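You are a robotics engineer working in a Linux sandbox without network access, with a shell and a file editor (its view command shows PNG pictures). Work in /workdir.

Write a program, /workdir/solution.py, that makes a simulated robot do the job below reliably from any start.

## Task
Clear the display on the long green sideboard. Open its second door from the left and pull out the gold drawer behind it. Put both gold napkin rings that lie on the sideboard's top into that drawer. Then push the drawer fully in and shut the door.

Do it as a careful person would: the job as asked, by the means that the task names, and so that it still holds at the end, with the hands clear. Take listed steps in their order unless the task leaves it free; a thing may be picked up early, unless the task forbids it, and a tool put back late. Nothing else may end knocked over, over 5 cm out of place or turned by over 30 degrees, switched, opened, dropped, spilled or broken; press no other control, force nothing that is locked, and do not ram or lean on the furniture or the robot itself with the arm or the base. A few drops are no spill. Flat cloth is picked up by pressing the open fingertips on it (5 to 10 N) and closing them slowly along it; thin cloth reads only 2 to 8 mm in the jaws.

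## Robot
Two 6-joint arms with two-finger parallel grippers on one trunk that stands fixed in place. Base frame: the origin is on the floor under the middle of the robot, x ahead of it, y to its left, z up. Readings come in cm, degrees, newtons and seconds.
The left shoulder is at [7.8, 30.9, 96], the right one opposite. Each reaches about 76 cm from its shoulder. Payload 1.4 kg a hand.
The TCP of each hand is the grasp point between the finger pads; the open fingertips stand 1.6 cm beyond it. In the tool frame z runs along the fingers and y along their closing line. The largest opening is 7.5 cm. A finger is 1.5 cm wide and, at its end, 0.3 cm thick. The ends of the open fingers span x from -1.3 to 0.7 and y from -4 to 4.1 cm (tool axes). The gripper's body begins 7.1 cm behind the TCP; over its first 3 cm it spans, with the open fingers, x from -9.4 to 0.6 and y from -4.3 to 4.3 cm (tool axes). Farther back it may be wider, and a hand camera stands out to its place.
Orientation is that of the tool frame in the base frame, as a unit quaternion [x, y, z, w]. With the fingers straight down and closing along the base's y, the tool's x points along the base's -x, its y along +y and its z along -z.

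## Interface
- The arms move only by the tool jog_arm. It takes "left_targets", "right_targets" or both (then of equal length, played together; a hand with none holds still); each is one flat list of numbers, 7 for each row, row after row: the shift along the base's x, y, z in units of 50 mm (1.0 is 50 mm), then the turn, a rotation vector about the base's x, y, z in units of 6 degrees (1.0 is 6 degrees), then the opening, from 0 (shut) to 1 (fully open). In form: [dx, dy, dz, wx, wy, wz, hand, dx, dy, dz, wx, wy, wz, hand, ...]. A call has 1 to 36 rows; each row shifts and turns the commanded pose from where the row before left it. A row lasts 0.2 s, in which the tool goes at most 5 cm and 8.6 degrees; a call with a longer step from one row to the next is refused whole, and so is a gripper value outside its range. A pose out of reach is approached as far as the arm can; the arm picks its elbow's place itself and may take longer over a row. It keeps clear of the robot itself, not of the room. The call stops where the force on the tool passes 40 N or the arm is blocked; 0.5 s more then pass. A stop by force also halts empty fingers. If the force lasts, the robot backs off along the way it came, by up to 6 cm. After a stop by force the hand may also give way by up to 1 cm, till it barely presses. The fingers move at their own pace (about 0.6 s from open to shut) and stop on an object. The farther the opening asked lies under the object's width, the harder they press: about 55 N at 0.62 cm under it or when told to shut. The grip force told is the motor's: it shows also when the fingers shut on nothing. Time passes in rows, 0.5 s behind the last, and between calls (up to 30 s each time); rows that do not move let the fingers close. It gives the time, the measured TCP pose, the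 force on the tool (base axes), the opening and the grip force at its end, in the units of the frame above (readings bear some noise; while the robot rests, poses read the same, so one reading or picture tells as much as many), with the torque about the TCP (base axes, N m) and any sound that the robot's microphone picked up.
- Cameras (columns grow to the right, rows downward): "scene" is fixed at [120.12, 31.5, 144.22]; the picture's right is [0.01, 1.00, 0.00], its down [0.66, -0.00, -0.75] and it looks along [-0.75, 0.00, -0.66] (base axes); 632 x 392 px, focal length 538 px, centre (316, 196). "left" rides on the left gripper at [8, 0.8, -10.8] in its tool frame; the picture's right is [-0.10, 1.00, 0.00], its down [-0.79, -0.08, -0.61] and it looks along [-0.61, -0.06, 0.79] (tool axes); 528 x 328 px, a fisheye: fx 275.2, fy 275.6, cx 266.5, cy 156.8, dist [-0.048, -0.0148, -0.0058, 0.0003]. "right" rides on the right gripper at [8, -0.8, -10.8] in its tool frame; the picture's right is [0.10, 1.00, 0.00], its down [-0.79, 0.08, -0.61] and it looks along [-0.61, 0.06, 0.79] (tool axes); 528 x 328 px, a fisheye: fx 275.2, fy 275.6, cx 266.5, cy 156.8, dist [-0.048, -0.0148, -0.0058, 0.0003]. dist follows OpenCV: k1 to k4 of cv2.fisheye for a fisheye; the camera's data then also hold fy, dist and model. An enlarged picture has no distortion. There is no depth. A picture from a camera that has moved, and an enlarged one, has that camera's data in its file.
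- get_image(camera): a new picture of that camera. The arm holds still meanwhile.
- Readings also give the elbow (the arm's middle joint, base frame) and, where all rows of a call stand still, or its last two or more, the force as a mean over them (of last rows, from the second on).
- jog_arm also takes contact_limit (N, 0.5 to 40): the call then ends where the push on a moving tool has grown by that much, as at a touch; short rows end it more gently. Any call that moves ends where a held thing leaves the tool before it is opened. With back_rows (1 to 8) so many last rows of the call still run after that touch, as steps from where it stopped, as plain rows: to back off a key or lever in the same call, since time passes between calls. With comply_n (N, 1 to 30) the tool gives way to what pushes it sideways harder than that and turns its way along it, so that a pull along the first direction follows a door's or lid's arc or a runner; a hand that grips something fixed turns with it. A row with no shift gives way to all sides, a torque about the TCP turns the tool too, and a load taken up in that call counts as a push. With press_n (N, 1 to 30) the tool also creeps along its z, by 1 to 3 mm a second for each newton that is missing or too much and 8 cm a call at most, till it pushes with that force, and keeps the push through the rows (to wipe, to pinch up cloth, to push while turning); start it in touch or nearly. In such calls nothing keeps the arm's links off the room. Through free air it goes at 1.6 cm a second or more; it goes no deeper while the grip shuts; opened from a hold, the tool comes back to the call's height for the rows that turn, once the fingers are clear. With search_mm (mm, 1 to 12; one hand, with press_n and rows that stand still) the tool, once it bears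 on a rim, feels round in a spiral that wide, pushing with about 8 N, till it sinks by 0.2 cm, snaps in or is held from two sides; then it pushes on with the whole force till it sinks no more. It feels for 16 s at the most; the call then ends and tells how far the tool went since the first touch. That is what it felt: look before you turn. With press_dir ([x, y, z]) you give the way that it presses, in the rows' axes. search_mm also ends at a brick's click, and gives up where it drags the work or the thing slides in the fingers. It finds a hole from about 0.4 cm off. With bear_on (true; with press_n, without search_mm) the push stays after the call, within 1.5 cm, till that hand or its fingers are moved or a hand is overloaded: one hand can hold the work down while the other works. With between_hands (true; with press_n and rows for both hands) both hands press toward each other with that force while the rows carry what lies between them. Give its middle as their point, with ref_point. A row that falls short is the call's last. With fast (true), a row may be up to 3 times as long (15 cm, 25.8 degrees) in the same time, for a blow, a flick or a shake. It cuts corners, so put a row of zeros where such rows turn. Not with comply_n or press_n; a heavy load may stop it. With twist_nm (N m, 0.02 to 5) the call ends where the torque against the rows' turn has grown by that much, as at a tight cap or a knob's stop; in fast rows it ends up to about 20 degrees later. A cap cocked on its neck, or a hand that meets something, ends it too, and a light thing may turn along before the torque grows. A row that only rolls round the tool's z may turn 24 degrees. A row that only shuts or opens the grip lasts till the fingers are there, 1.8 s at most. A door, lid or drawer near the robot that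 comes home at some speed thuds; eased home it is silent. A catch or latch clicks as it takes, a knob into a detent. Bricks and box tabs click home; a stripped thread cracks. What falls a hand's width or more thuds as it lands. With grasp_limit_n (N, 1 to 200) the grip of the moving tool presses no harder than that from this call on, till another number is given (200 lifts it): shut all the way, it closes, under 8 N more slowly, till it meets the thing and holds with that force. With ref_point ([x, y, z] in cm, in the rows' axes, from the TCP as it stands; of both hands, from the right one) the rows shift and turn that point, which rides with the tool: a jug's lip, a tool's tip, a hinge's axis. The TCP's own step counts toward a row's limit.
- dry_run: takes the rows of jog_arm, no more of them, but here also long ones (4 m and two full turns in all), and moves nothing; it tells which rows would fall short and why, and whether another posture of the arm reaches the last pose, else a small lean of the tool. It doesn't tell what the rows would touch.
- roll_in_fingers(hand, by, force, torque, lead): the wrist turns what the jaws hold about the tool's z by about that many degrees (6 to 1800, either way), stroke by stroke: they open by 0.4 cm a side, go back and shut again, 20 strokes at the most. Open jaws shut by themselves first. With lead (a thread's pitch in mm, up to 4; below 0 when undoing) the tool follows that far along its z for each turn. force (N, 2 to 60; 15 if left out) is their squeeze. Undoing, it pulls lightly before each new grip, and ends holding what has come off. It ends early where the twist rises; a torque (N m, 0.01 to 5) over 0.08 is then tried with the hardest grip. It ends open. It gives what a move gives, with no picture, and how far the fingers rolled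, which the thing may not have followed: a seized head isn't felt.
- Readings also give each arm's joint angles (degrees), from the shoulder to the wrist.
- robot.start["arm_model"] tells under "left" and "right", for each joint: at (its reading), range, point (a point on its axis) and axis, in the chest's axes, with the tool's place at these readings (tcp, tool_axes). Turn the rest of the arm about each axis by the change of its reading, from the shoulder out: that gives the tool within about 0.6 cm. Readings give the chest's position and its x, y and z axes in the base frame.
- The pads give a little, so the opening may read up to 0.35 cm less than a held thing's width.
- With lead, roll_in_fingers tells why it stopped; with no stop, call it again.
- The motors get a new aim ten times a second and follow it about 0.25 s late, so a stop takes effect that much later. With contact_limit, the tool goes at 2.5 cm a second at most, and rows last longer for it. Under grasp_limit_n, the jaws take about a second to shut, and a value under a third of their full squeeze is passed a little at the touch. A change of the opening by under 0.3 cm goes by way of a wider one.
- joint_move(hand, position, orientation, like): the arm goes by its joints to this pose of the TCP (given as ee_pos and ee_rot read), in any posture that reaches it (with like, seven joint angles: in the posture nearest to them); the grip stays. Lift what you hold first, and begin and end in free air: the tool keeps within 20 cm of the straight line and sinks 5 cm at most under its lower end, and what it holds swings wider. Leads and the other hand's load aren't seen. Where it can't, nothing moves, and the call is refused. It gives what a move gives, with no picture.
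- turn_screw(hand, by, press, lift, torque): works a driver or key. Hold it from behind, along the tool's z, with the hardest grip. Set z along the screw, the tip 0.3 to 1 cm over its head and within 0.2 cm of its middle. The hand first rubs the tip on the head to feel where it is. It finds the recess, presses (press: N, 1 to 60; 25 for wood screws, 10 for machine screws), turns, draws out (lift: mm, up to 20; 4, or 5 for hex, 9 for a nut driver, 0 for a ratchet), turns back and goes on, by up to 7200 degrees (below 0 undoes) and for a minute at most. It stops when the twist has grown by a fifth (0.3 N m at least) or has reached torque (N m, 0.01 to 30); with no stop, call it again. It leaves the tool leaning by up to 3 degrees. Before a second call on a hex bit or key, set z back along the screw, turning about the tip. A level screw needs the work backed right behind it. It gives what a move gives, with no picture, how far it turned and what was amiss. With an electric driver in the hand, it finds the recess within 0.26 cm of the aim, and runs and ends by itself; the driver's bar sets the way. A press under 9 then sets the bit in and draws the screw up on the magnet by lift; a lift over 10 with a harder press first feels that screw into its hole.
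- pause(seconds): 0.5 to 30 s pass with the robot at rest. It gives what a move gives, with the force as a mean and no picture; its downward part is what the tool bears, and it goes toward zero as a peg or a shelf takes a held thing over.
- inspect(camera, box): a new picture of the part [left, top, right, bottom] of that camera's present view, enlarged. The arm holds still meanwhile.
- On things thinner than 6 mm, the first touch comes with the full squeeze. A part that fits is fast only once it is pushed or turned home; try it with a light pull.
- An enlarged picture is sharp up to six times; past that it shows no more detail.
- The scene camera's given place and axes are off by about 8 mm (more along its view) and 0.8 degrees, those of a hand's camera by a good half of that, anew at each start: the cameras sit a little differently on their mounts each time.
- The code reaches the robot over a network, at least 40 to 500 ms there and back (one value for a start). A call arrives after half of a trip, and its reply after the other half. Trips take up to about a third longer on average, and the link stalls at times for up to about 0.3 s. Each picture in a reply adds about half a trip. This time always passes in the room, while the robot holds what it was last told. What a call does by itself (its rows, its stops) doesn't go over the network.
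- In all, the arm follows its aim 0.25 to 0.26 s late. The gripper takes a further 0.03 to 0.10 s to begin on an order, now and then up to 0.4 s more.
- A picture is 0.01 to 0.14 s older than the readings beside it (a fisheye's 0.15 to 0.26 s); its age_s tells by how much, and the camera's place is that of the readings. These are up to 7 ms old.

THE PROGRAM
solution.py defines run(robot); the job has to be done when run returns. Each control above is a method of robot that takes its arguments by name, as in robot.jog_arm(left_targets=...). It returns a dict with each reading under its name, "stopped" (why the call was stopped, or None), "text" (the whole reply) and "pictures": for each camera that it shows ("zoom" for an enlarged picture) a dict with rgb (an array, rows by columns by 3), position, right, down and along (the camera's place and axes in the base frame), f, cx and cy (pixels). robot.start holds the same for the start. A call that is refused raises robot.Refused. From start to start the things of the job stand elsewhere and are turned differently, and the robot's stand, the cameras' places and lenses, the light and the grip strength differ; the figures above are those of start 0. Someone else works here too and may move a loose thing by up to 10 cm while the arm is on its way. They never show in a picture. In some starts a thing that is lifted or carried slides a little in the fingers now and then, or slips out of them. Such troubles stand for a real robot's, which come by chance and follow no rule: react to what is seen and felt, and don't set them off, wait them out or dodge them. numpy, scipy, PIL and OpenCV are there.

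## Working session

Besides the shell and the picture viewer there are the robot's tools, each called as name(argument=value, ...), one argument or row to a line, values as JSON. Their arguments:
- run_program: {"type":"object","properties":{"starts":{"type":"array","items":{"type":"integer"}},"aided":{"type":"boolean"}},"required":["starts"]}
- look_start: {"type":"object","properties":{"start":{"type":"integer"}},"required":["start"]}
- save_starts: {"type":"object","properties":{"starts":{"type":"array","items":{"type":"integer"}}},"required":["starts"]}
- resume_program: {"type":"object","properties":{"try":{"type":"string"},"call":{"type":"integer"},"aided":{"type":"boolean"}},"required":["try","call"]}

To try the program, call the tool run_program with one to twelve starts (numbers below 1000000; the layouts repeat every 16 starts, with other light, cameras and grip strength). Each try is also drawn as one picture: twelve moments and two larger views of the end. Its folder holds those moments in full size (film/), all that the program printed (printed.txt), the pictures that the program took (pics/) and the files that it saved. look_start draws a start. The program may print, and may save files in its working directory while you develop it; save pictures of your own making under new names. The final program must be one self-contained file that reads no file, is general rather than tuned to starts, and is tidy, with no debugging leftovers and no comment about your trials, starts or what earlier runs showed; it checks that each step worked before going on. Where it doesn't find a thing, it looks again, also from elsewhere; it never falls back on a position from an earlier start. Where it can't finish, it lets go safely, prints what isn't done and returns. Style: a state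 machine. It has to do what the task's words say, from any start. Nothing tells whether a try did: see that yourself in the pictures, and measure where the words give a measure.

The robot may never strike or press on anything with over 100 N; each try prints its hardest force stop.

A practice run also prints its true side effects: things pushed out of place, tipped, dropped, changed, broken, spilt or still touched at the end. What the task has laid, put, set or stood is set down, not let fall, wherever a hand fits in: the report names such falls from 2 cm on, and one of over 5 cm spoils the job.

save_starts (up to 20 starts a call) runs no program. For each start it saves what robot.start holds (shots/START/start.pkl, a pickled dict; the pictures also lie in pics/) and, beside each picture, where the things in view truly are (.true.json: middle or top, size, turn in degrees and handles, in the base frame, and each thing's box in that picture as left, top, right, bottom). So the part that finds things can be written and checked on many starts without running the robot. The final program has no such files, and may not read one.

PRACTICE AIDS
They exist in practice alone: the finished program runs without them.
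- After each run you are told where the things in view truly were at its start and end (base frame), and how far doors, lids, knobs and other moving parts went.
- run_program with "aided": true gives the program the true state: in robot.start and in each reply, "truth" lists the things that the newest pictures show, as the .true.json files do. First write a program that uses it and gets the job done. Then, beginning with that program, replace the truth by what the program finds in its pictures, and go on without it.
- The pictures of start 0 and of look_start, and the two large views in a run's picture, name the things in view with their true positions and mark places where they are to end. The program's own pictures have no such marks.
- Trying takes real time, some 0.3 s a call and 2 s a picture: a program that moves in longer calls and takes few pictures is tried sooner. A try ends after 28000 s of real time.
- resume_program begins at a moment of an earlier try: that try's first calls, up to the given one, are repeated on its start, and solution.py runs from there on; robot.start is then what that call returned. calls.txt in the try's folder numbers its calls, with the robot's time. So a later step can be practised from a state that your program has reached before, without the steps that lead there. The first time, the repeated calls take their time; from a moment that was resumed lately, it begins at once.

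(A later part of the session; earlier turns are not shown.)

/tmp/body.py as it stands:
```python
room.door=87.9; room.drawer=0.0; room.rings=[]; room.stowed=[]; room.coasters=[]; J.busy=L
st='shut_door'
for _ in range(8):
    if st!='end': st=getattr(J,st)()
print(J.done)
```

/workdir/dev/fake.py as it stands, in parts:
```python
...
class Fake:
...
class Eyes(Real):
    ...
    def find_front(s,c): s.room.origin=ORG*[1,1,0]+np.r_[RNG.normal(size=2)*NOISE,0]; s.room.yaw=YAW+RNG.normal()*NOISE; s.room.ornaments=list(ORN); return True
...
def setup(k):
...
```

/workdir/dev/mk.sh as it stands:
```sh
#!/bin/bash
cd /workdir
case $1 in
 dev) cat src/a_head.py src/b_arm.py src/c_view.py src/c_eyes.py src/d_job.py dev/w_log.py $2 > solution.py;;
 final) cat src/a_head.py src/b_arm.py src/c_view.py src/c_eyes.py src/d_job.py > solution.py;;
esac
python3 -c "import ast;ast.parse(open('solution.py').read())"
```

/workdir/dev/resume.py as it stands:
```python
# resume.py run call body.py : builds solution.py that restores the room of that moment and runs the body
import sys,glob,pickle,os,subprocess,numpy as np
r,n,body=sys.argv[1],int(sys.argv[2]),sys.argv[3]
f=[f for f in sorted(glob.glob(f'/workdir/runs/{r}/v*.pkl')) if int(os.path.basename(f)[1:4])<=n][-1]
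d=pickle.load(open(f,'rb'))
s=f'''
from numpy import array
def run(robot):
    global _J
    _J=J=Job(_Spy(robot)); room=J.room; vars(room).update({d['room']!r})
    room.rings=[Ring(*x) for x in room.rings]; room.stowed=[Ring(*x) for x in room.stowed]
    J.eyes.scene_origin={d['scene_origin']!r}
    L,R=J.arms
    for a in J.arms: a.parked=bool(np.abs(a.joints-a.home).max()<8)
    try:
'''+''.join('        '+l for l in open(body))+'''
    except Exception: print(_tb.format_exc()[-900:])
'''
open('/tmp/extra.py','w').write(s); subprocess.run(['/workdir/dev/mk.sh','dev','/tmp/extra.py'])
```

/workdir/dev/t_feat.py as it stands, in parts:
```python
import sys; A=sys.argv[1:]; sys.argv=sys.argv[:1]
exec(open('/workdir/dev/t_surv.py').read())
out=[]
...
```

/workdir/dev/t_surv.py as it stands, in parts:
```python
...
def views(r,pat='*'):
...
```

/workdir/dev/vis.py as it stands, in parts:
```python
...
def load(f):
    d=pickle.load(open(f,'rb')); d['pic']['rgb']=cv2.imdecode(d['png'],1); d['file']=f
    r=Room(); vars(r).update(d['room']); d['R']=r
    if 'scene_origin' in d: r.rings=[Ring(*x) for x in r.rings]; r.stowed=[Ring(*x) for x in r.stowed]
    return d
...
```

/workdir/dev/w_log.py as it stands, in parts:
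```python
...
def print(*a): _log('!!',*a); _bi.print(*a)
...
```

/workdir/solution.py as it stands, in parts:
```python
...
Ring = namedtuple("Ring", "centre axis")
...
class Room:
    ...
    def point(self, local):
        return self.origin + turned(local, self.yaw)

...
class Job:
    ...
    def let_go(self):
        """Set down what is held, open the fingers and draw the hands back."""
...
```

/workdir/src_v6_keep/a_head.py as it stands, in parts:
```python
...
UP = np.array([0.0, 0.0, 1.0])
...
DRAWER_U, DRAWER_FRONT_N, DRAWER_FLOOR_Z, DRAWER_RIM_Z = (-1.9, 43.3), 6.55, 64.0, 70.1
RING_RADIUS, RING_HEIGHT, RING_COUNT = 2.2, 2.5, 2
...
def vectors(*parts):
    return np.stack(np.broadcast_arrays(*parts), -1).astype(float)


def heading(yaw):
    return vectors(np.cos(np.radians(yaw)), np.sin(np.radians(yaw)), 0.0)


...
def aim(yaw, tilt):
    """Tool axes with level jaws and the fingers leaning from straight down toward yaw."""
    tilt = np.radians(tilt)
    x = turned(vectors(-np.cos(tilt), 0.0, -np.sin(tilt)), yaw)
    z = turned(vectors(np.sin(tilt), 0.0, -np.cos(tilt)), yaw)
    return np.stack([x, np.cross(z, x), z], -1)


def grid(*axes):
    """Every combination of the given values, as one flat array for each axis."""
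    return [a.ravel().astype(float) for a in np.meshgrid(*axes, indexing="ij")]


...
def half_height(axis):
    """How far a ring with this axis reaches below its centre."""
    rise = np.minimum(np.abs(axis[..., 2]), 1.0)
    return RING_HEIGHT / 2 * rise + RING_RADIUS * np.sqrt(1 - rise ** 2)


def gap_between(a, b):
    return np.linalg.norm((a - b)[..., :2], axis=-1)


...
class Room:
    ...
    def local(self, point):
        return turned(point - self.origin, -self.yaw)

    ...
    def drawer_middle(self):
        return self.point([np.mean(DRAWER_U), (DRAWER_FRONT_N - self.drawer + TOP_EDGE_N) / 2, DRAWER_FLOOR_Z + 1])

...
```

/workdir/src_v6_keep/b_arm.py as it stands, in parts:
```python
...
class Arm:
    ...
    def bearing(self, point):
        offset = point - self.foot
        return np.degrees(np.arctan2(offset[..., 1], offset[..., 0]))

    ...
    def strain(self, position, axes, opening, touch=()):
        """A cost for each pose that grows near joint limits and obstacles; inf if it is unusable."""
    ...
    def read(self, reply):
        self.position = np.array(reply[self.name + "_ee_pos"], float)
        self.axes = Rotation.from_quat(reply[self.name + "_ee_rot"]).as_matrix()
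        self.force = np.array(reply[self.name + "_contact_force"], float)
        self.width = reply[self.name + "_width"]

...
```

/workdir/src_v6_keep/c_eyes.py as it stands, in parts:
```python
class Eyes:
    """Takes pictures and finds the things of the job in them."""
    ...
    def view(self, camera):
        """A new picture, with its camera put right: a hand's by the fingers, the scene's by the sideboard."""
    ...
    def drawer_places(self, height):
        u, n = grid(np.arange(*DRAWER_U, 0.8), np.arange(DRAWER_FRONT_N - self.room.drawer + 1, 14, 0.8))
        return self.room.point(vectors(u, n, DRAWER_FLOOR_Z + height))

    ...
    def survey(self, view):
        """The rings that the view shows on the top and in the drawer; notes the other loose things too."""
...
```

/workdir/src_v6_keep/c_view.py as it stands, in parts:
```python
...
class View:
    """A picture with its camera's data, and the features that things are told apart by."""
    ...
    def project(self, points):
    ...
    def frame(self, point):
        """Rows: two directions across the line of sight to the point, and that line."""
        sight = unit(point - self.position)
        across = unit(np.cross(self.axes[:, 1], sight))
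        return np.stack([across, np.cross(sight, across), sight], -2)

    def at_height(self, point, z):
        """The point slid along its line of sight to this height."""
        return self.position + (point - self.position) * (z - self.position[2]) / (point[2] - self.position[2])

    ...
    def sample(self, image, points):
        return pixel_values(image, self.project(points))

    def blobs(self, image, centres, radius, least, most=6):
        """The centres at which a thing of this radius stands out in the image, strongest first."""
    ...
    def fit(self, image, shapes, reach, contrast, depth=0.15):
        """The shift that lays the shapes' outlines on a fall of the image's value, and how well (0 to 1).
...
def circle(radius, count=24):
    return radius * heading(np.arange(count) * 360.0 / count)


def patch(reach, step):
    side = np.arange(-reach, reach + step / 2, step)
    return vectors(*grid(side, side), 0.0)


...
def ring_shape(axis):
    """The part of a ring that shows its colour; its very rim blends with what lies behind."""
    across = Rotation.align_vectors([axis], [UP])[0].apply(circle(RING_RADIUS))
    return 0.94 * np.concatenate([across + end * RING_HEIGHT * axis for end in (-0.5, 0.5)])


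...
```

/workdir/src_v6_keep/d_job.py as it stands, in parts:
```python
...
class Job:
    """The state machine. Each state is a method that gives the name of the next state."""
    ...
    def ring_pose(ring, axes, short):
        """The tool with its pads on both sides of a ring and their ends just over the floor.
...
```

```bash
cd /workdir && cat > dev/t_960.py <<'E'
exec(open('/workdir/dev/vis.py').read()); exec(open('/workdir/src/c_view.py').read()); exec(open('/workdir/src/c_eyes.py').read())
d=load('runs/045_start960922/v112_find_rings.pkl'); room=d['R']; room.rings=[]; room.stowed=[]
E=Eyes(None,room,[])
def pic(n,r='044_start960922'):
    p=json.load(open(f'runs/{r}/pics/{n}.json')); p['rgb']=cv2.imread(f'runs/{r}/pics/{n}.png')[...,::-1]; return p
def detail(view,seed,depth=.15):
    shift, score = view.fit(view.gold, [seed + ring_shape(UP)], 1.6, 0.3, depth)
    around = circle(RING_RADIUS, 16)[:, :2] @ view.frame(seed)[:2]
    ring, ground = (np.ma.median(np.ma.masked_invalid([view.sample(view.light, seed + shift + size * around) for size in sizes])) for sizes in ((0.3, 0.55, 0.8), (1.45, 1.8)))
    centre, yaw = view.at_height(seed + shift, seed[2] + 0.5), 90.0
    for turns in (np.arange(-90, 90, 22.5), (-8, 0, 8)):
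        fits = [(*view.fit(view.gold, [centre + ring_shape(heading(yaw + turn))], 1.0, 0.3), yaw + turn) for turn in turns]
        s2, lying, yaw = max(fits, key=lambda fit: fit[1])
    return 'flat %.2f'%score,room.local(seed+shift).round(1),'side %.2f'%lying,room.local(centre+s2).round(1),yaw,'bright %.2f'%(ring-ground)
if __name__=='__main__':
  for n in '109 132 134 137 142 157 159'.split():
    V=View(pic(n+'_left')); print(n,'cam',room.local(V.position).round(1),'tilt',np.degrees(np.arccos(-V.axes[2,2])).round(), [(room.local(r.centre).round(1),r.axis.round(2)) for r in E.survey(V)[1]])
    for seed in V.blobs(V.gold,E.drawer_places(1.25),RING_RADIUS,.12,most=2): print('    ',*detail(V,seed))
E
python3 dev/t_960.py; python3 - <<'E'
import cv2,numpy as np
ims=[]
for n,(x,y) in (('132',(195,90)),('137',(262,60)),('142',(260,90)),('157',(265,80))):
    im=cv2.imread(f'/workdir/runs/044_start960922/pics/{n}_left.png'); im=cv2.copyMakeBorder(im,80,80,80,80,0)[y:y+160,x:x+160]
    ims.append(cv2.resize(im,None,fx=2.5,fy=2.5,interpolation=cv2.INTER_CUBIC))
cv2.imwrite('/workdir/v/b.png',np.hstack(ims))
E
```

```text
109 cam [  6.2 -11.8  81.3] tilt 84.0 []
     flat 0.42 [ 26.2 -11.   66.4] side 0.46 [ 23.8 -11.1  67.8] 37.0 bright -0.02
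     flat 0.42 [ 26.2 -11.   66.4] side 0.46 [ 23.7 -11.1  67.8] 37.0 bright -0.04
132 cam [ 12.7 -25.5  88.1] tilt 57.0 [(array([ 25.2, -10.7,  67.7]), array([-0.38,  0.92,  0.  ])), (array([19.3, -7. , 66. ]), array([0., 0., 1.]))]
     flat 0.67 [ 25.3 -10.5  67.6] side 0.86 [ 25.2 -10.7  67.7] 112.5 bright 0.27
     flat 0.85 [19.3 -6.8 65.8] side 0.85 [19.2 -7.  66. ] 165.5 bright -0.57
134 cam [ 12.7 -25.5  88.1] tilt 57.0 [(array([ 25.2, -10.8,  67.7]), array([-0.38,  0.92,  0.  ])), (array([19.3, -7. , 66. ]), array([0., 0., 1.]))]
     flat 0.67 [ 25.3 -10.6  67.7] side 0.86 [ 25.2 -10.8  67.7] 112.5 bright 0.27
     flat 0.84 [19.3 -6.9 65.9] side 0.84 [19.2 -7.1 66.1] 165.5 bright -0.59
137 cam [  8.6 -13.7  80.2] tilt 74.0 [(array([ 24.3, -11. ,  67.2]), array([-0.38,  0.92,  0.  ]))]
     flat 0.68 [ 24.  -11.1  67.6] side 0.80 [ 24.3 -11.   67.2] 112.5 bright 0.05
     flat 0.68 [ 23.9 -11.1  67.7] side 0.80 [ 24.3 -11.   67.2] 112.5 bright 0.04
142 cam [  9.9 -13.3  75.4] tilt 74.0 [(array([ 24.3, -11. ,  67.1]), array([-0.38,  0.92,  0.  ]))]
     flat 0.54 [19.  -7.1 65.2] side 0.49 [19.2 -6.9 65.1] 90.0 bright -0.50
     flat 0.28 [31.6 -9.6 64.6] side 0.85 [ 24.2 -11.   67.1] 112.5 bright 0.03
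157 cam [ 16.7 -27.3  89.1] tilt 57.0 [(array([19.6, -7.5, 65.5]), array([0., 0., 1.])), (array([ 25.9, -11.4,  67.6]), array([0., 0., 1.]))]
     flat 0.79 [ 25.9 -11.4  67.6] side 0.80 [ 25.7 -11.8  67.9] 157.5 bright 0.31
     flat 0.90 [19.7 -7.5 65.4] side 0.88 [19.6 -7.8 65.7] 0.0 bright -0.75
159 cam [ 16.8 -27.4  89.1] tilt 57.0 [(array([19.6, -7.7, 65.7]), array([0., 0., 1.])), (array([ 25.9, -11.5,  67.7]), array([0., 0., 1.]))]
     flat 0.79 [ 25.9 -11.5  67.7] side 0.80 [ 25.7 -11.8  67.9] 157.5 bright 0.30
     flat 0.89 [19.6 -7.7 65.7] side 0.87 [19.6 -7.8 65.7] 0.0 bright -0.77
```

View /workdir/v/b.png

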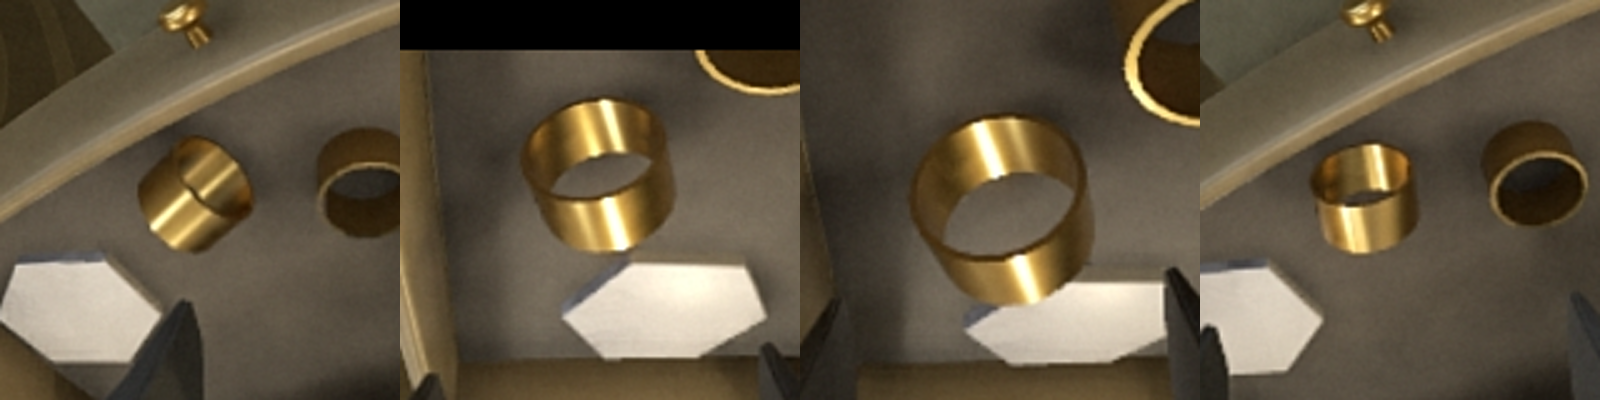

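```bash
cd /workdir && cat > dev/x_960.py <<'E'
room.stowed=[Ring(room.point([19.3,-7.0,65.25]),UP)]; room.rings=[]
J.busy=L; L.parked=False
state='find_rings'
while state not in('push_drawer',):
    J.visits[state]+=1
    if J.visits[state]>10: break
    try: state=getattr(J,state)()
    except Trouble as e: print(state,e); J.let_go(); state='find_rings'
E
python3 dev/resume.py 045_start960922 112 dev/x_960.py && tail -25 solution.py | cut -c1-160
```

```text
def run(robot):
    global _J
    _J=Job(_Spy(robot))
    try: _J.run()
    except Exception: print(_tb.format_exc()[-900:])

from numpy import array
def run(robot):
    global _J
    _J=J=Job(_Spy(robot)); room=J.room; vars(room).update({'origin': array([64.28039668, 19.54664859,  0.        ]), 'yaw': np.float64(270.44444444444446), 'doo
    room.rings=[Ring(*x) for x in room.rings]; room.stowed=[Ring(*x) for x in room.stowed]
    J.eyes.scene_origin=array([63.52040965, 20.06390631,  0.        ])
    L,R=J.arms
    for a in J.arms: a.parked=bool(np.abs(a.joints-a.home).max()<8)
    try:
        room.stowed=[Ring(room.point([19.3,-7.0,65.25]),UP)]; room.rings=[]
        J.busy=L; L.parked=False
        state='find_rings'
        while state not in('push_drawer',):
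            J.visits[state]+=1
            if J.visits[state]>10: break
            try: state=getattr(J,state)()
            except Trouble as e: print(state,e); J.let_go(); state='find_rings'

    except Exception: print(_tb.format_exc()[-900:])
```

resume_program(
  try="044_start960922",
  call=107,
  aided=true,
)

```text
start 960922: the program ran to its end; ended at 279 s after 67 calls; force stops 0; side effects: napkin ring tipped; picture: runs/046_start960922/film.png
truly, at the start (base frame, cm): second sideboard door middle [66.7, -2.3, 48.4], turned to 0.0 degrees (shut 0.0, open 100.0); napkin ring middle [73.6, 2.0, 77.2], turned 128.0 degrees; napkin ring middle [78.8, 27.2, 77.2], turned -45.0 degrees
truly, at the end (base frame, cm): second sideboard door middle [41.7, -26.9, 48.4], turned to 90.7 degrees (shut 0.0, open 100.0); coaster drawer middle [66.5, -0.9, 64.8], slid to 23.33 (shut 0.0, open 28.0); napkin ring middle [51.6, 3.1, 66.1], turned -93.0 degrees; inner drawer top [64.5, -0.9, 64.0], turned -90.0 degrees; napkin ring middle [57.7, 1.0, 65.2], turned -36.0 degrees; marble coaster middle [58.7, 15.0, 64.4], turned -90.0 degrees; marble coaster middle [58.7, -16.8, 64.4], turned -90.0 degrees
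truly, parts that move: second sideboard door turns from 0 (shut) to 100 (open) degrees: 0 at the start, 0 to 90.7 on the way, 90.7 at the end; first sideboard door turns from 0 (shut) to 108 (open) degrees: 0 at the start, 0 to 0 on the way, 0 at the end; left lamp price tag turns from -2 (shut) to 150 (open) degrees: -0 at the start, -0 to -0 on the way, -0 at the end; coaster drawer slides from 0 (shut) to 280 (open) mm: 229.9 at the start, 229.9 to 233.3 on the way, 233.3 at the end
check_ring the ring is not seen in the drawer
pick_ring the ring is not seen where it lay
pick_ring a ring is out of reach
a ring has fallen into the drawer and cannot be picked up again
```

```bash
cd /workdir && cut -c1-230 runs/046_start960922/log.txt
```

```text
== find_rings #0
 -- survey #2 [[], [(([ 25. , -10.4,  67.6]), 'SIDE -158'), (([19.1, -6.7, 65.9]), 'flat')]] orn [([-10.,  23.])] co [([38., -4.]), ([ 6., -6.])] TRUE [([ 24.7, -10.2,  66.1]), ([18.5, -6.4, 65.2])]
   end find_rings cpu 0.9 door 91.1 drawer 24.3 true [90.7, 22.99]
== pick_ring #2
  #3 199s l n=10 [ 21.5 -11.3  76.7] lag [ 0.3 -0.   1.6] F [-3. -8.  1.] w 6.79 t36 e47 
 -- ring #5 [ 24.4 -10.7  67.4] [-0.4  0.9  0. ] orn [([-10.,  23.])] TRUE [([ 24.7, -10.2,  66.1]), ([18.5, -6.4, 65.2])]
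  #6 203s l n=4 [ 22.4 -10.9  72.7] lag [-0.1  0.2  1.3] F [-4. -7.  1.] w 6.79 t37 e43 
  #7 204s l n=2 [ 22.6 -11.   71.8] lag [0.2 0.3 1.5] F [-6. -8.  4.] w 6.79 t37 e44 
  #8 205s l n=1 [ 22.6 -10.9  71.7] lag [0.3 0.6 1.8] F [-0.  2.  2.] w 6.79 t37 e44 
 -- ring #10 [ 24.3 -10.8  67.2] [-0.4  0.9  0. ] orn [([-10.,  23.])] TRUE [([ 24.7, -10.2,  66.1]), ([18.5, -6.4, 65.2])]
  #11 209s l n=9 [ 24.2 -10.4  67.9] lag [0.4 0.8 2.2] F [-4. -6.  3.] w 6.76 t38 e36 
  #12 210s l n=1 [ 24.4 -10.1  67.7] lag [0.9 1.6 2.7] F [2. 5. 2.] w 6.76 t39 e37 
  #13 211s l n=1 [ 24.5 -10.   67.8] lag [1.4 2.4 3.2] F [ 6. 10.  0.] w 6.74 t41 e42 
  #14 212s l n=3 [ 24.  -11.   67.2] lag [1.  1.3 2.5] F [1. 4. 3.] w 4.32 t39 e43 
   end pick_ring cpu 1.9 door 91.1 drawer 24.3 true [90.7, 23.2]
== stow_ring #14
  #15 215s l n=6 [ 23.7 -11.5  70.4] lag [-0.3 -0.5 -0.7] F [-4. -5. -1.] w 4.32 t38 e46 
  #16 218s l n=15 [ 16.6 -13.6  69.7] lag [ 0.4 -0.5  1.1] F [-5. -9.  3.] w 4.32 t19 e48 
  #17 219s l n=1 [ 16.4 -13.3  68.8] lag [ 0.5 -0.6  1.2] F [-4. -6.  1.] w 4.32 t19 e47 
  #18 221s l n=6 [ 16.5 -12.6  67.3] lag [0.6 0.  2.5] F [-4. -7.  6.] w 4.32 t20 e45 
  #19 222s l n=3 [ 16.6 -12.5  66.7] lag [0.7 0.1 1.9] F [-2. -3.  3.] w 5.91 t20 e44 
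  #20 225s l n=8 [ 16.1 -13.1  76.5] lag [ 0.2 -0.4 -0.1] F [ 5.  7. -2.] w 5.91 t19 e45 
   end stow_ring cpu 0.4 door 91.1 drawer 24.3 true [90.7, 23.33]
== check_ring #20
  #21 226s l n=3 [ 15.8 -16.7  82.9] lag [-0.3 -0.   0.1] F [ 6.  8. -1.] w 7.5 t10 e39 
 -- survey #23 [[], [(([19.4, -6.8, 65.9]), 'flat')]] orn [([-10.,  23.])] co [([ 6., -6.]), ([38., -4.])] TRUE [([ 16.3, -12.8,  66.1]), ([18.5, -6.7, 65.2])]
  #24 230s l n=2 [ 10.7 -16.7  83.2] lag [ 0.1 -0.1  0.4] F [ 5. 11. -0.] w 7.5 t10 e52 
 -- survey #26 [[], [(([19.1, -6.6, 66.2]), 'flat')]] orn [([-10.,  23.])] co [([ 5., -6.]), ([38., -4.])] TRUE [([ 16.3, -12.8,  66.1]), ([18.5, -6.7, 65.2])]
  #27 234s l n=4 [ 21.5 -19.2  83.2] lag [0.  0.1 1.3] F [3. 4. 2.] w 7.5 t21 e54 
 -- survey #29 [[], [(([19.5, -7.3, 65.5]), 'flat')]] orn [([-10.,  23.])] co [([ 6., -7.]), ([38., -5.])] TRUE [([ 16.3, -12.8,  66.1]), ([18.5, -6.7, 65.2])]
   end check_ring cpu 2.7 door 91.1 drawer 24.3 true [90.7, 23.33]
!! check_ring the ring is not seen in the drawer
== find_rings #29
 -- survey #31 [[], [(([19.5, -7.3, 65.5]), 'flat')]] orn [([-10.,  23.])] co [([ 6., -7.]), ([38., -5.])] TRUE [([ 16.3, -12.8,  66.1]), ([18.5, -6.7, 65.2])]
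 -- survey #33 [[], [(([18.9, -6.7, 65.2]), 'flat'), (([ 15.6, -12.1,  65.2]), 'flat')]] orn [([-10.,  23.])] co [([37., -6.]), ([ 5., -5.])] TRUE [([ 16.3, -12.8,  66.1]), ([18.5, -6.7, 65.2])]
   end find_rings cpu 1.1 door 91.1 drawer 24.3 true [90.7, 23.33]
== pick_ring #33
  #34 242s l n=4 [ 15.4 -13.4  77.6] lag [0.3 0.2 1.5] F [ 0. -1.  1.] w 6.81 t14 e37 
 -- ring #36 [ 17.  -12.9  66.8] [0. 0. 1.] orn [([-10.,  23.])] TRUE [([ 16.3, -12.8,  66.1]), ([18.5, -6.7, 65.2])]
   end pick_ring cpu 0.4 door 91.1 drawer 24.3 true [90.7, 23.33]
== pick_ring #36
  #37 245s l n=2 [ 16.9 -14.3  77.4] lag [0.2 0.2 1.3] F [4. 6. 0.] w 6.81 t13 e37 
 -- ring #39 [ 17.4 -12.2  65.7] [0. 0. 1.] orn [([-10.,  23.])] TRUE [([ 16.3, -12.8,  66.1]), ([18.5, -6.7, 65.2])]
   end pick_ring cpu 0.7 door 91.1 drawer 24.3 true [90.7, 23.33]
== pick_ring #39
  #40 248s l n=1 [ 16.9 -14.3  76.2] lag [-0.2 -0.2  0.2] F [ 3.  5. -2.] w 6.81 t14 e40 
 -- ring #42 [ 17.2 -12.7  66.6] [0. 0. 1.] orn [([-10.,  23.])] TRUE [([ 16.3, -12.8,  66.1]), ([18.5, -6.7, 65.2])]
  #43 251s l n=4 [ 17.2 -13.6  73.4] lag [0.3 0.1 1.5] F [-2. -4.  1.] w 6.81 t16 e40 
  #44 252s l n=2 [ 17.3 -13.4  72.4] lag [0.6 0.4 1.8] F [-1.  1.  2.] w 6.81 t16 e41 
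  #45 253s l n=1 [ 16.7 -14.2  71.1] lag [ 0.3 -0.1  0.9] F [ 3.  5. -1.] w 6.81 t15 e44 
  #46 254s l n=1 [ 17.1 -13.6  72.1] lag [0.4 0.1 1.1] F [-3. -6.  1.] w 6.81 t16 e42 
 -- measure_ring #48 raised 
   end pick_ring cpu 0.6 door 91.1 drawer 24.3 true [90.7, 23.33]
!! pick_ring the ring is not seen where it lay
  #49 258s l n=7 [ 17.1 -13.6  79.2] lag [ 0.  -0.   0.1] F [-1. -3. -2.] w 6.81 t16 e39 
== find_rings #49
 -- survey #51 [[], [(([19.3, -7.2, 66.1]), 'flat')]] orn [([-10.,  23.])] co [([ 6., -6.]), ([39., -4.])] TRUE [([ 16.3, -12.8,  66.1]), ([18.5, -6.7, 65.2])]
 -- survey #53 [[], [(([18.9, -6.6, 65.2]), 'flat'), (([ 15.7, -12.1,  65.2]), 'flat')]] orn [([-10.,  23.])] co [([ 5., -6.]), ([37., -6.])] TRUE [([ 16.3, -12.8,  66.1]), ([18.5, -6.7, 65.2])]
   end find_rings cpu 1.4 door 91.1 drawer 24.3 true [90.7, 23.33]
== pick_ring #53
  #54 264s l n=2 [ 15.7 -13.5  77.4] lag [0.5 0.2 1.3] F [-4. -7.  1.] w 6.81 t13 e36 
 -- ring #56 [ 16.8 -13.1  67.4] [1. 0. 0.] orn [([-10.,  23.])] TRUE [([ 16.3, -12.8,  66.1]), ([18.5, -6.7, 65.2])]
   end pick_ring cpu 0.8 door 91.1 drawer 24.3 true [90.7, 23.33]
== pick_ring #56
  #57 267s l n=3 [ 17.  -14.3  77.4] lag [0.2 0.4 1.3] F [-4. -4. -0.] w 6.81 t13 e36 
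 -- ring #59 [ 17.3 -12.8  66.5] [0. 0. 1.] orn [([-10.,  23.])] TRUE [([ 16.3, -12.8,  66.1]), ([18.5, -6.7, 65.2])]
   end pick_ring cpu 0.4 door 91.1 drawer 24.3 true [90.7, 23.33]
== pick_ring #59
  #60 270s l n=1 [ 17.4 -14.2  77.3] lag [0.1 0.2 1.2] F [-5. -8.  0.] w 6.81 t13 e33 
 -- ring #62 [ 17.5 -11.8  65.2] [0. 0. 1.] orn [([-10.,  23.])] TRUE [([ 16.3, -12.8,  66.1]), ([18.5, -6.7, 65.2])]
   end pick_ring cpu 0.6 door 91.1 drawer 24.3 true [90.7, 23.33]
== pick_ring #62
  #63 275s l n=5 [ 16.9 -13.4  76.9] lag [0.5 0.1 0.8] F [4. 6. 1.] w 6.81 t16 e38 
 -- ring #65 [ 16.7 -13.2  67.5] [1. 0. 0.] orn [([-10.,  23.])] TRUE [([ 16.3, -12.8,  66.1]), ([18.5, -6.7, 65.2])]
   end pick_ring cpu 1.7 door 91.1 drawer 24.3 true [90.7, 23.33]
== pick_ring #65
   end pick_ring cpu 0.2 door 91.1 drawer 24.3 true [90.7, 23.33]
!! pick_ring a ring is out of reach
== find_rings #65
 -- survey #67 [[], [(([18.8, -7.3, 66. ]), 'flat'), (([ 16.7, -13.2,  67.4]), 'SIDE -270')]] orn [([-10.,  23.])] co [([ 5., -6.]), ([37., -6.])] TRUE [([ 16.3, -12.8,  66.1]), ([18.5, -6.7, 65.2])]
!! a ring has fallen into the drawer and cannot be picked up again
   end find_rings cpu 1.7 door 91.1 drawer 24.3 true [90.7, 23.33]
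```

```bash
cd /workdir && cat dev/fake.py | head -70; cat dev/sub.py; nproc
```

```text
# kinematic dry run of the planners with a perfect fake robot
import pickle,json,sys,time,numpy as np
src=''.join(open(f).read() for f in ['src/a_head.py','src/b_arm.py','src/c_view.py','src/c_eyes.py','src/d_job.py']); exec(src)
np.set_printoptions(precision=1, suppress=True, linewidth=200)
class Fake:
    Refused=RuntimeError
    def __init__(s,st): s.start=st; s.s={k:v for k,v in st.items()}; s.state=''; s.log=[]
    def jog_arm(s,**kw):
        a='left' if 'left_targets' in kw else 'right'; rows=np.reshape(kw[a+'_targets'],(-1,7)); arm=J.arms[a=='right']
        p=np.array(s.s[a+'_ee_pos']);R=Rotation.from_quat(s.s[a+'_ee_rot']); Q=[]
        for r in rows:
            assert np.linalg.norm(r[:3])<=1 and np.linalg.norm(r[3:6])<=8.6/6
            p=p+5*r[:3];R=Rotation.from_rotvec(np.radians(6*r[3:6]))*R; Q.append(arm.solve(p,R.as_matrix()))
        Q=np.array(Q); m=np.minimum(Q-JOINT_LOW,JOINT_HIGH-Q).min(0)
        if (m<[1,1,3,1,1,1]).any(): print('     !! margin',s.state,a,m)
        w=rows[-1,6]*7.5
        if w==0: w={'pull_door_ajar':3.4,'pull_drawer':1.7,'grip_knob':1.7,'pick_ring':4.3,'stow_ring':4.3}.get(s.state,0)
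        s.s[a+'_ee_pos']=p;s.s[a+'_ee_rot']=R.as_quat();s.s[a+'_width']=w; s.log.append((a,Q[-1],R.as_matrix()))
        return dict(s.s,stopped=None,text='')
Real=Eyes
class Eyes(Real):
    def view(s,c): return None
    def find_front(s,c): s.room.origin=ORG*[1,1,0]+np.r_[RNG.normal(size=2)*NOISE,0]; s.room.yaw=YAW+RNG.normal()*NOISE; s.room.ornaments=list(ORN); return True
    def measure_pulls(s,arm): return np.zeros(3)
    def measure_ring(s,arm,ring,d): return ring
    def door_angle(s,v): return s.room.door
    def measure_knob(s,v,d): return KNOB-[0,s.room.drawer if s.robot.state!='check_drawer_in' else 0,0]
    def survey(s,v):
        if s.robot.state=='check_ring':
            k=np.argmin([np.linalg.norm(r.centre-J.picked) for r in RINGS]); RINGS[k]=Ring(s.room.stowed[-1].centre,UP)
        s.room.coasters=[s.room.point([u,17.8-s.room.drawer,64.4]) for u in (4.8,36.6)] if s.room.drawer>5 else []
        return [r for r in RINGS if r.centre[2]>75],[r for r in RINGS if r.centre[2]<75]
Job.press_home=staticmethod(lambda arm,position,axes,push: arm.follow(position,axes))
def wrap(n):
    f=getattr(Job,n)
    def g(s):
        s.robot.state=n; t=time.time(); s.robot.log=[]
        if n=='stow_ring': s.picked=s.busy.position
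        try: return f(s)
        finally:
            L=s.robot.log
            if L and VERB and n!='find_sideboard': print(f'  {n:16s}',L[-1][0],f'{time.time()-t:.1f}s door {s.room.door:.0f} drawer {s.room.drawer:.0f} tilts',[int(np.degrees(np.arctan2(-l[2][2,0],-l[2][2,2]))) for l in L][-7:],'elbow min %.0f'%min(l[1][2] for l in L))
    setattr(Job,n,g)
for n in Job.STATES: wrap(n)
import os
VERB=int(os.environ.get('V',0)); NOISE=float(os.environ.get('N',0)); RNG=np.random.default_rng(int(os.environ.get('S',0)))
def setup(k):
    global ORG,YAW,RINGS,ORN
    st=pickle.load(open(f'shots/{k}/start.pkl','rb')); T={}
    for c in ['scene','left','right']:
        for t in json.load(open(f'shots/{k}/pics/000_{c}.true.json'))['things']: T[(t['name'],tuple(t['centre']))]=t
    d=[t for t in T.values() if 'second' in t['name']][0]; ORG=np.array(d['handles'][0]); YAW=float(np.round(np.degrees(np.arctan2(*(np.array(d['pivot'])-ORG)[[1,0]]))/45)*45)
    RINGS=[Ring(np.array(t['centre']),UP) for t in T.values() if 'ring' in t['name']]; ORN=[np.array(t['centre']) for t in T.values() if 'obel' in t['name']]
    if k%16==10: ORN=[ORG*[1,1,0]+turned([-10,23,78.],YAW)]
    return st
if __name__=='__main__':
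  for k in map(int,sys.argv[1:]):
    st=setup(k); print('start',k,end=' '); J=Job(Fake(st)); J.run()
def sub(f,*pairs):
    f='/workdir/src/'+f; s=open(f).read()
    for a,b in pairs:
        assert s.count(a)==1,(f,a,s.count(a))
        s=s.replace(a,b)
    open(f,'w').write(s)
2
```

```bash
cd /workdir && cat > dev/t_right.py <<'E'
# least lean at set-down for a ring gripped on its side at some tilt
import sys; sys.argv=sys.argv[:1]
exec(open('dev/fake.py').read().split("if __name__")[0])
def best(J,arm,t0,swings,lo,high):
    room=J.room
    a0=aim(0.0,t0); ring=Ring(np.array([0,0,66.2]),np.array([1.,0,0])); p=J.ring_pose(ring,a0,0.0)
    held=Ring(a0.T@(ring.centre-p)*[1,0,1],a0.T@ring.axis)
    u, depth, swing, tilt = grid(np.arange(12, 30, 4.2), np.arange(5, 14, 2.5), swings,[t for t in t0+np.r_[-70:-39:10,40:71:10] if lo<t<72])
    if not len(u): return '   --   '
    spots = room.point(vectors(u, DRAWER_FRONT_N - room.drawer + depth, DRAWER_FLOOR_Z))
    axes = aim(arm.bearing(spots) + swing, tilt)
    spots[:, 2] += half_height(axes @ held.axis)
    positions = spots - axes @ held.centre
    cost = arm.strain(positions + 0.4 * UP, axes, 6.0, ("drawer floor",))
    cost+= arm.strain(positions+high*UP,axes,5.0)/2+arm.strain(positions+high/2*UP,axes,5.0)/2
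    ok=cost<40
    if not ok.any(): return '   --   '
    lean=90-abs(tilt-t0); k=np.where(ok,lean+cost,np.inf).argmin()
    return '%2d/%4d/%2d'%(lean[k],swing[k],cost[k])
for k in (0,1,2,3,8,9,10,11,13):
    st=setup(k); J=Job(Fake(st)); J.eyes.find_front('scene'); room=J.room; room.door=88.; room.drawer=23.; t=time.time()
    room.coasters=[room.point([u,17.8-24,64.4]) for u in (4.8,36.6)]
    for arm in J.arms:
        if gap_between(arm.foot,room.drawer_middle())>75: continue
        print('%2d'%k,arm.name[0],'now ',*[best(J,arm,t0,np.arange(-60,61,15),-17,16) for t0 in (0,10,20,30,40,50,60)],sep=' | ')
        print('%2d'%k,arm.name[0],'wide',*[best(J,arm,t0,np.arange(-120,121,15),-37,8) for t0 in (0,10,20,30,40,50,60)],sep=' | ')
E
time python3 dev/t_right.py
```

```text
 0 | l | now  | 30/  60/ 5 | 40/  60/ 5 | 50/  60/ 5 | 50/  60/ 3 | 40/  60/ 3 | 30/  60/ 3 | 20/  60/ 4
 0 | l | wide | 30/  60/ 5 | 40/  60/ 5 | 40/ 120/ 6 | 30/ 120/ 7 | 20/ 120/ 7 | 20/ 120/ 2 | 20/  75/ 0
 1 | l | now  | 30/  45/ 5 | 40/  45/ 5 | 50/  45/ 4 | 50/  45/ 0 | 40/  45/ 0 | 30/  45/ 0 | 20/  45/ 0
 1 | l | wide | 30/  45/ 5 | 40/  45/ 5 | 40/ 120/ 0 | 30/ 120/ 0 | 20/ 120/ 0 | 20/ 120/ 1 | 20/ -75/ 0
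 1 | r | now  |    --    |    --    |    --    |    --    |    --    |    --    |    --   
 1 | r | wide |    --    |    --    |    --    |    --    |    --    |    --    |    --   
 2 | l | now  | 30/  60/ 7 | 40/  60/ 6 | 50/  60/ 5 | 50/ -60/ 0 | 40/ -60/ 0 | 30/ -60/ 1 | 20/ -60/ 1
 2 | l | wide | 30/  75/ 5 | 40/  75/ 5 | 40/ 120/ 7 | 30/ 120/ 7 | 20/ 120/ 7 | 20/  90/ 1 | 20/  75/ 0
 2 | r | now  | 30/   0/ 5 | 40/   0/ 5 | 50/   0/ 4 |    --    |    --    | 50/   0/ 0 | 40/   0/ 0
 2 | r | wide | 30/   0/ 5 | 40/   0/ 5 | 40/ 120/ 2 | 30/ 120/ 2 | 20/ 120/ 2 | 20/ 120/ 5 | 20/ 120/ 5
 3 | l | now  | 40/ -30/ 2 | 50/ -30/ 1 |    --    | 50/  60/ 4 | 40/  60/ 4 | 30/  45/ 4 | 20/  45/ 5
 3 | l | wide | 30/  75/ 6 | 40/  75/ 5 | 40/ 120/ 6 | 30/ 120/ 6 | 20/ 120/ 6 | 20/  90/ 0 | 20/  90/ 0
 3 | r | now  | 30/  15/ 5 | 40/  15/ 5 | 50/  15/ 4 | 50/  60/ 2 | 40/  60/ 2 | 30/  60/ 2 | 20/  60/ 2
 3 | r | wide | 30/  15/ 5 | 40/  15/ 5 | 40/ 105/ 0 | 30/ 105/ 0 | 20/ 105/ 0 | 20/ 105/ 0 | 20/ 105/ 0
 8 | l | now  | 30/  60/ 5 | 40/  60/ 5 | 50/  60/ 4 | 50/  60/ 0 | 40/  60/ 0 | 30/  60/ 0 | 20/  60/ 0
 8 | l | wide | 30/  60/ 5 | 40/  60/ 5 | 40/ 120/ 2 | 30/ 120/ 2 | 20/ 120/ 3 | 20/ 120/ 0 | 20/  60/ 0
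 8 | r | now  | 30/   0/ 8 | 40/   0/ 6 | 50/   0/ 6 |    --    |    --    |    --    |    --   
 8 | r | wide | 30/   0/ 8 | 40/   0/ 7 | 50/   0/ 6 |    --    |    --    |    --    |    --   
 9 | l | now  | 40/ -30/ 2 | 50/ -30/ 1 | 50/  60/ 7 | 50/ -15/ 0 | 40/ -15/ 0 | 30/ -15/ 0 | 20/ -15/ 0
 9 | l | wide | 30/  75/ 6 | 40/  75/ 5 | 40/ -45/ 5 | 30/ -45/ 5 | 20/ -45/ 5 | 20/  90/ 0 | 20/ -15/ 0
10 | l | now  | 30/  30/ 5 | 40/  30/ 5 | 50/  30/ 4 |    --    |    --    | 50/  30/ 3 | 40/  30/ 3
10 | l | wide | 30/  30/ 5 | 40/  30/ 5 | 40/ 120/ 2 | 30/ 120/ 2 | 20/ 120/ 3 | 20/ 120/ 3 | 20/ 105/ 4
10 | r | now  | 30/ -30/ 5 | 40/ -30/ 5 | 50/ -30/ 5 |    --    |    --    | 50/ -30/ 1 | 40/ -30/ 1
10 | r | wide | 30/ -30/ 6 | 40/ -30/ 5 | 40/-120/ 1 | 30/-120/ 1 | 20/-120/ 1 | 20/-105/ 2 | 20/-105/ 2
11 | l | now  | 30/  60/ 5 | 40/  60/ 5 | 50/  60/ 5 | 50/ -45/ 0 | 40/ -45/ 0 | 30/ -45/ 0 | 20/ -45/ 0
11 | l | wide | 30/  60/ 5 | 40/  60/ 5 | 40/ 120/ 1 | 30/ 120/ 1 | 20/ 120/ 2 | 20/ 120/ 0 | 20/ -45/ 0
11 | r | now  | 30/   0/ 7 | 40/   0/ 6 | 50/   0/ 6 |    --    |    --    |    --    |    --   
11 | r | wide | 30/   0/ 8 | 40/   0/ 6 | 50/   0/ 6 |    --    |    --    |    --    |    --   
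13 | l | now  | 30/  60/ 5 | 40/  60/ 5 | 50/  60/ 5 | 50/  60/ 0 | 40/  60/ 0 | 30/  60/ 0 | 20/  60/ 0
13 | l | wide | 30/  60/ 5 | 40/  60/ 5 | 40/ 120/ 6 | 30/ 120/ 6 | 20/ 120/ 7 | 20/ 120/ 2 | 20/  75/ 0
13 | r | now  | 30/   0/ 5 | 40/   0/ 5 | 50/   0/ 4 |    --    |    --    |    --    |    --   
13 | r | wide | 30/   0/ 5 | 40/   0/ 5 | 50/   0/ 4 |    --    |    --    |    --    |    --   
real	0m16.101s
user	0m12.869s
sys	0m3.276s
```

```bash
cd /workdir && cat > dev/t_side.py <<'E'
import sys; ARGS=sys.argv[1:]; sys.argv=sys.argv[:1]
exec(open('/workdir/dev/t_surv.py').read())
out=[]
for r in ARGS:
    try:
      for d,V in views(r,'*ring*'):
        if V.lens is None or not d.get('truth'): continue
        room=d['R']; E=Eyes(None,room,[])
        for t in d['truth']:
            if t['name']!='napkin ring': continue
            c=np.array(t['centre']); floor=min((64.,76.),key=lambda z:abs(c[2]-1.7-z)); h=c[2]-floor
            if not 1<h<2.5: continue
            side=h>1.9
            if not side and floor==76 and np.random.rand()>.35: continue
            p=V.project(c)
            if not(0<p[0]<528 and 0<p[1]<328): continue
            c0=np.r_[c[:2],floor+1.25]
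            seeds=V.blobs(V.gold,c0+patch(3.2,.8),RING_RADIUS,.1,most=1)
            if not seeds: out.append(dict(f=d['file'],side=side,floor=floor,c=c,seed=None)); continue
            seed=seeds[0]
            shift, score = V.fit(V.gold, [seed + ring_shape(UP)], 1.6, 0.3, .15)
            around = circle(RING_RADIUS, 16)[:, :2] @ V.frame(seed)[:2]
            vals=[np.ma.masked_invalid([V.sample(V.light, seed + shift + size * around) for size in sizes]) for sizes in ((0.3, 0.55, 0.8), (1.45, 1.8))]
            ring,ground=(np.ma.median(v) for v in vals)
            hi=np.percentile(vals[0].compressed(),80) if vals[0].count() else np.nan
            lying=np.nan; yaw=np.nan
            if side or ring>ground-.3:
                centre, yaw = V.at_height(seed + shift, seed[2] + 0.5), 90.0
                for turns in (np.arange(-90, 90, 22.5), (-8, 0, 8)):
                    fits = [(*V.fit(V.gold, [centre + ring_shape(heading(yaw + turn))], 1.0, 0.3), yaw + turn) for turn in turns]
                    s2, lying, yaw = max(fits, key=lambda fit: fit[1])
            out.append(dict(f=d['file'],side=side,floor=floor,c=c,seed=seed,score=float(score),lying=float(lying),b=float(ring-ground),hi=float(hi-ground),yaw=yaw,dist=np.linalg.norm(c-V.position),p=V.project(seed+shift)))
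    except Exception as e: print(r,repr(e)[:80])
pickle.dump(out,open('/tmp/side_%s.pkl'%os.environ.get('T','a'),'wb')); print(len(out))
E
for r in runs/*; do n=$(ls $r/v*ring*.pkl 2>/dev/null | wc -l); [ $n -gt 0 ] && echo $r; done > /tmp/rl.txt; wc -l /tmp/rl.txt; ls runs/*/v*ring*.pkl | wc -l
export OMP_NUM_THREADS=1 OPENBLAS_NUM_THREADS=1
(T=a timeout 550 python3 dev/t_side.py $(awk 'NR%2==0' /tmp/rl.txt) & T=b timeout 550 python3 dev/t_side.py $(awk 'NR%2==1' /tmp/rl.txt); wait) 2>&1 | tail -20
```

```text
89 /tmp/rl.txt
1228
528
554
```

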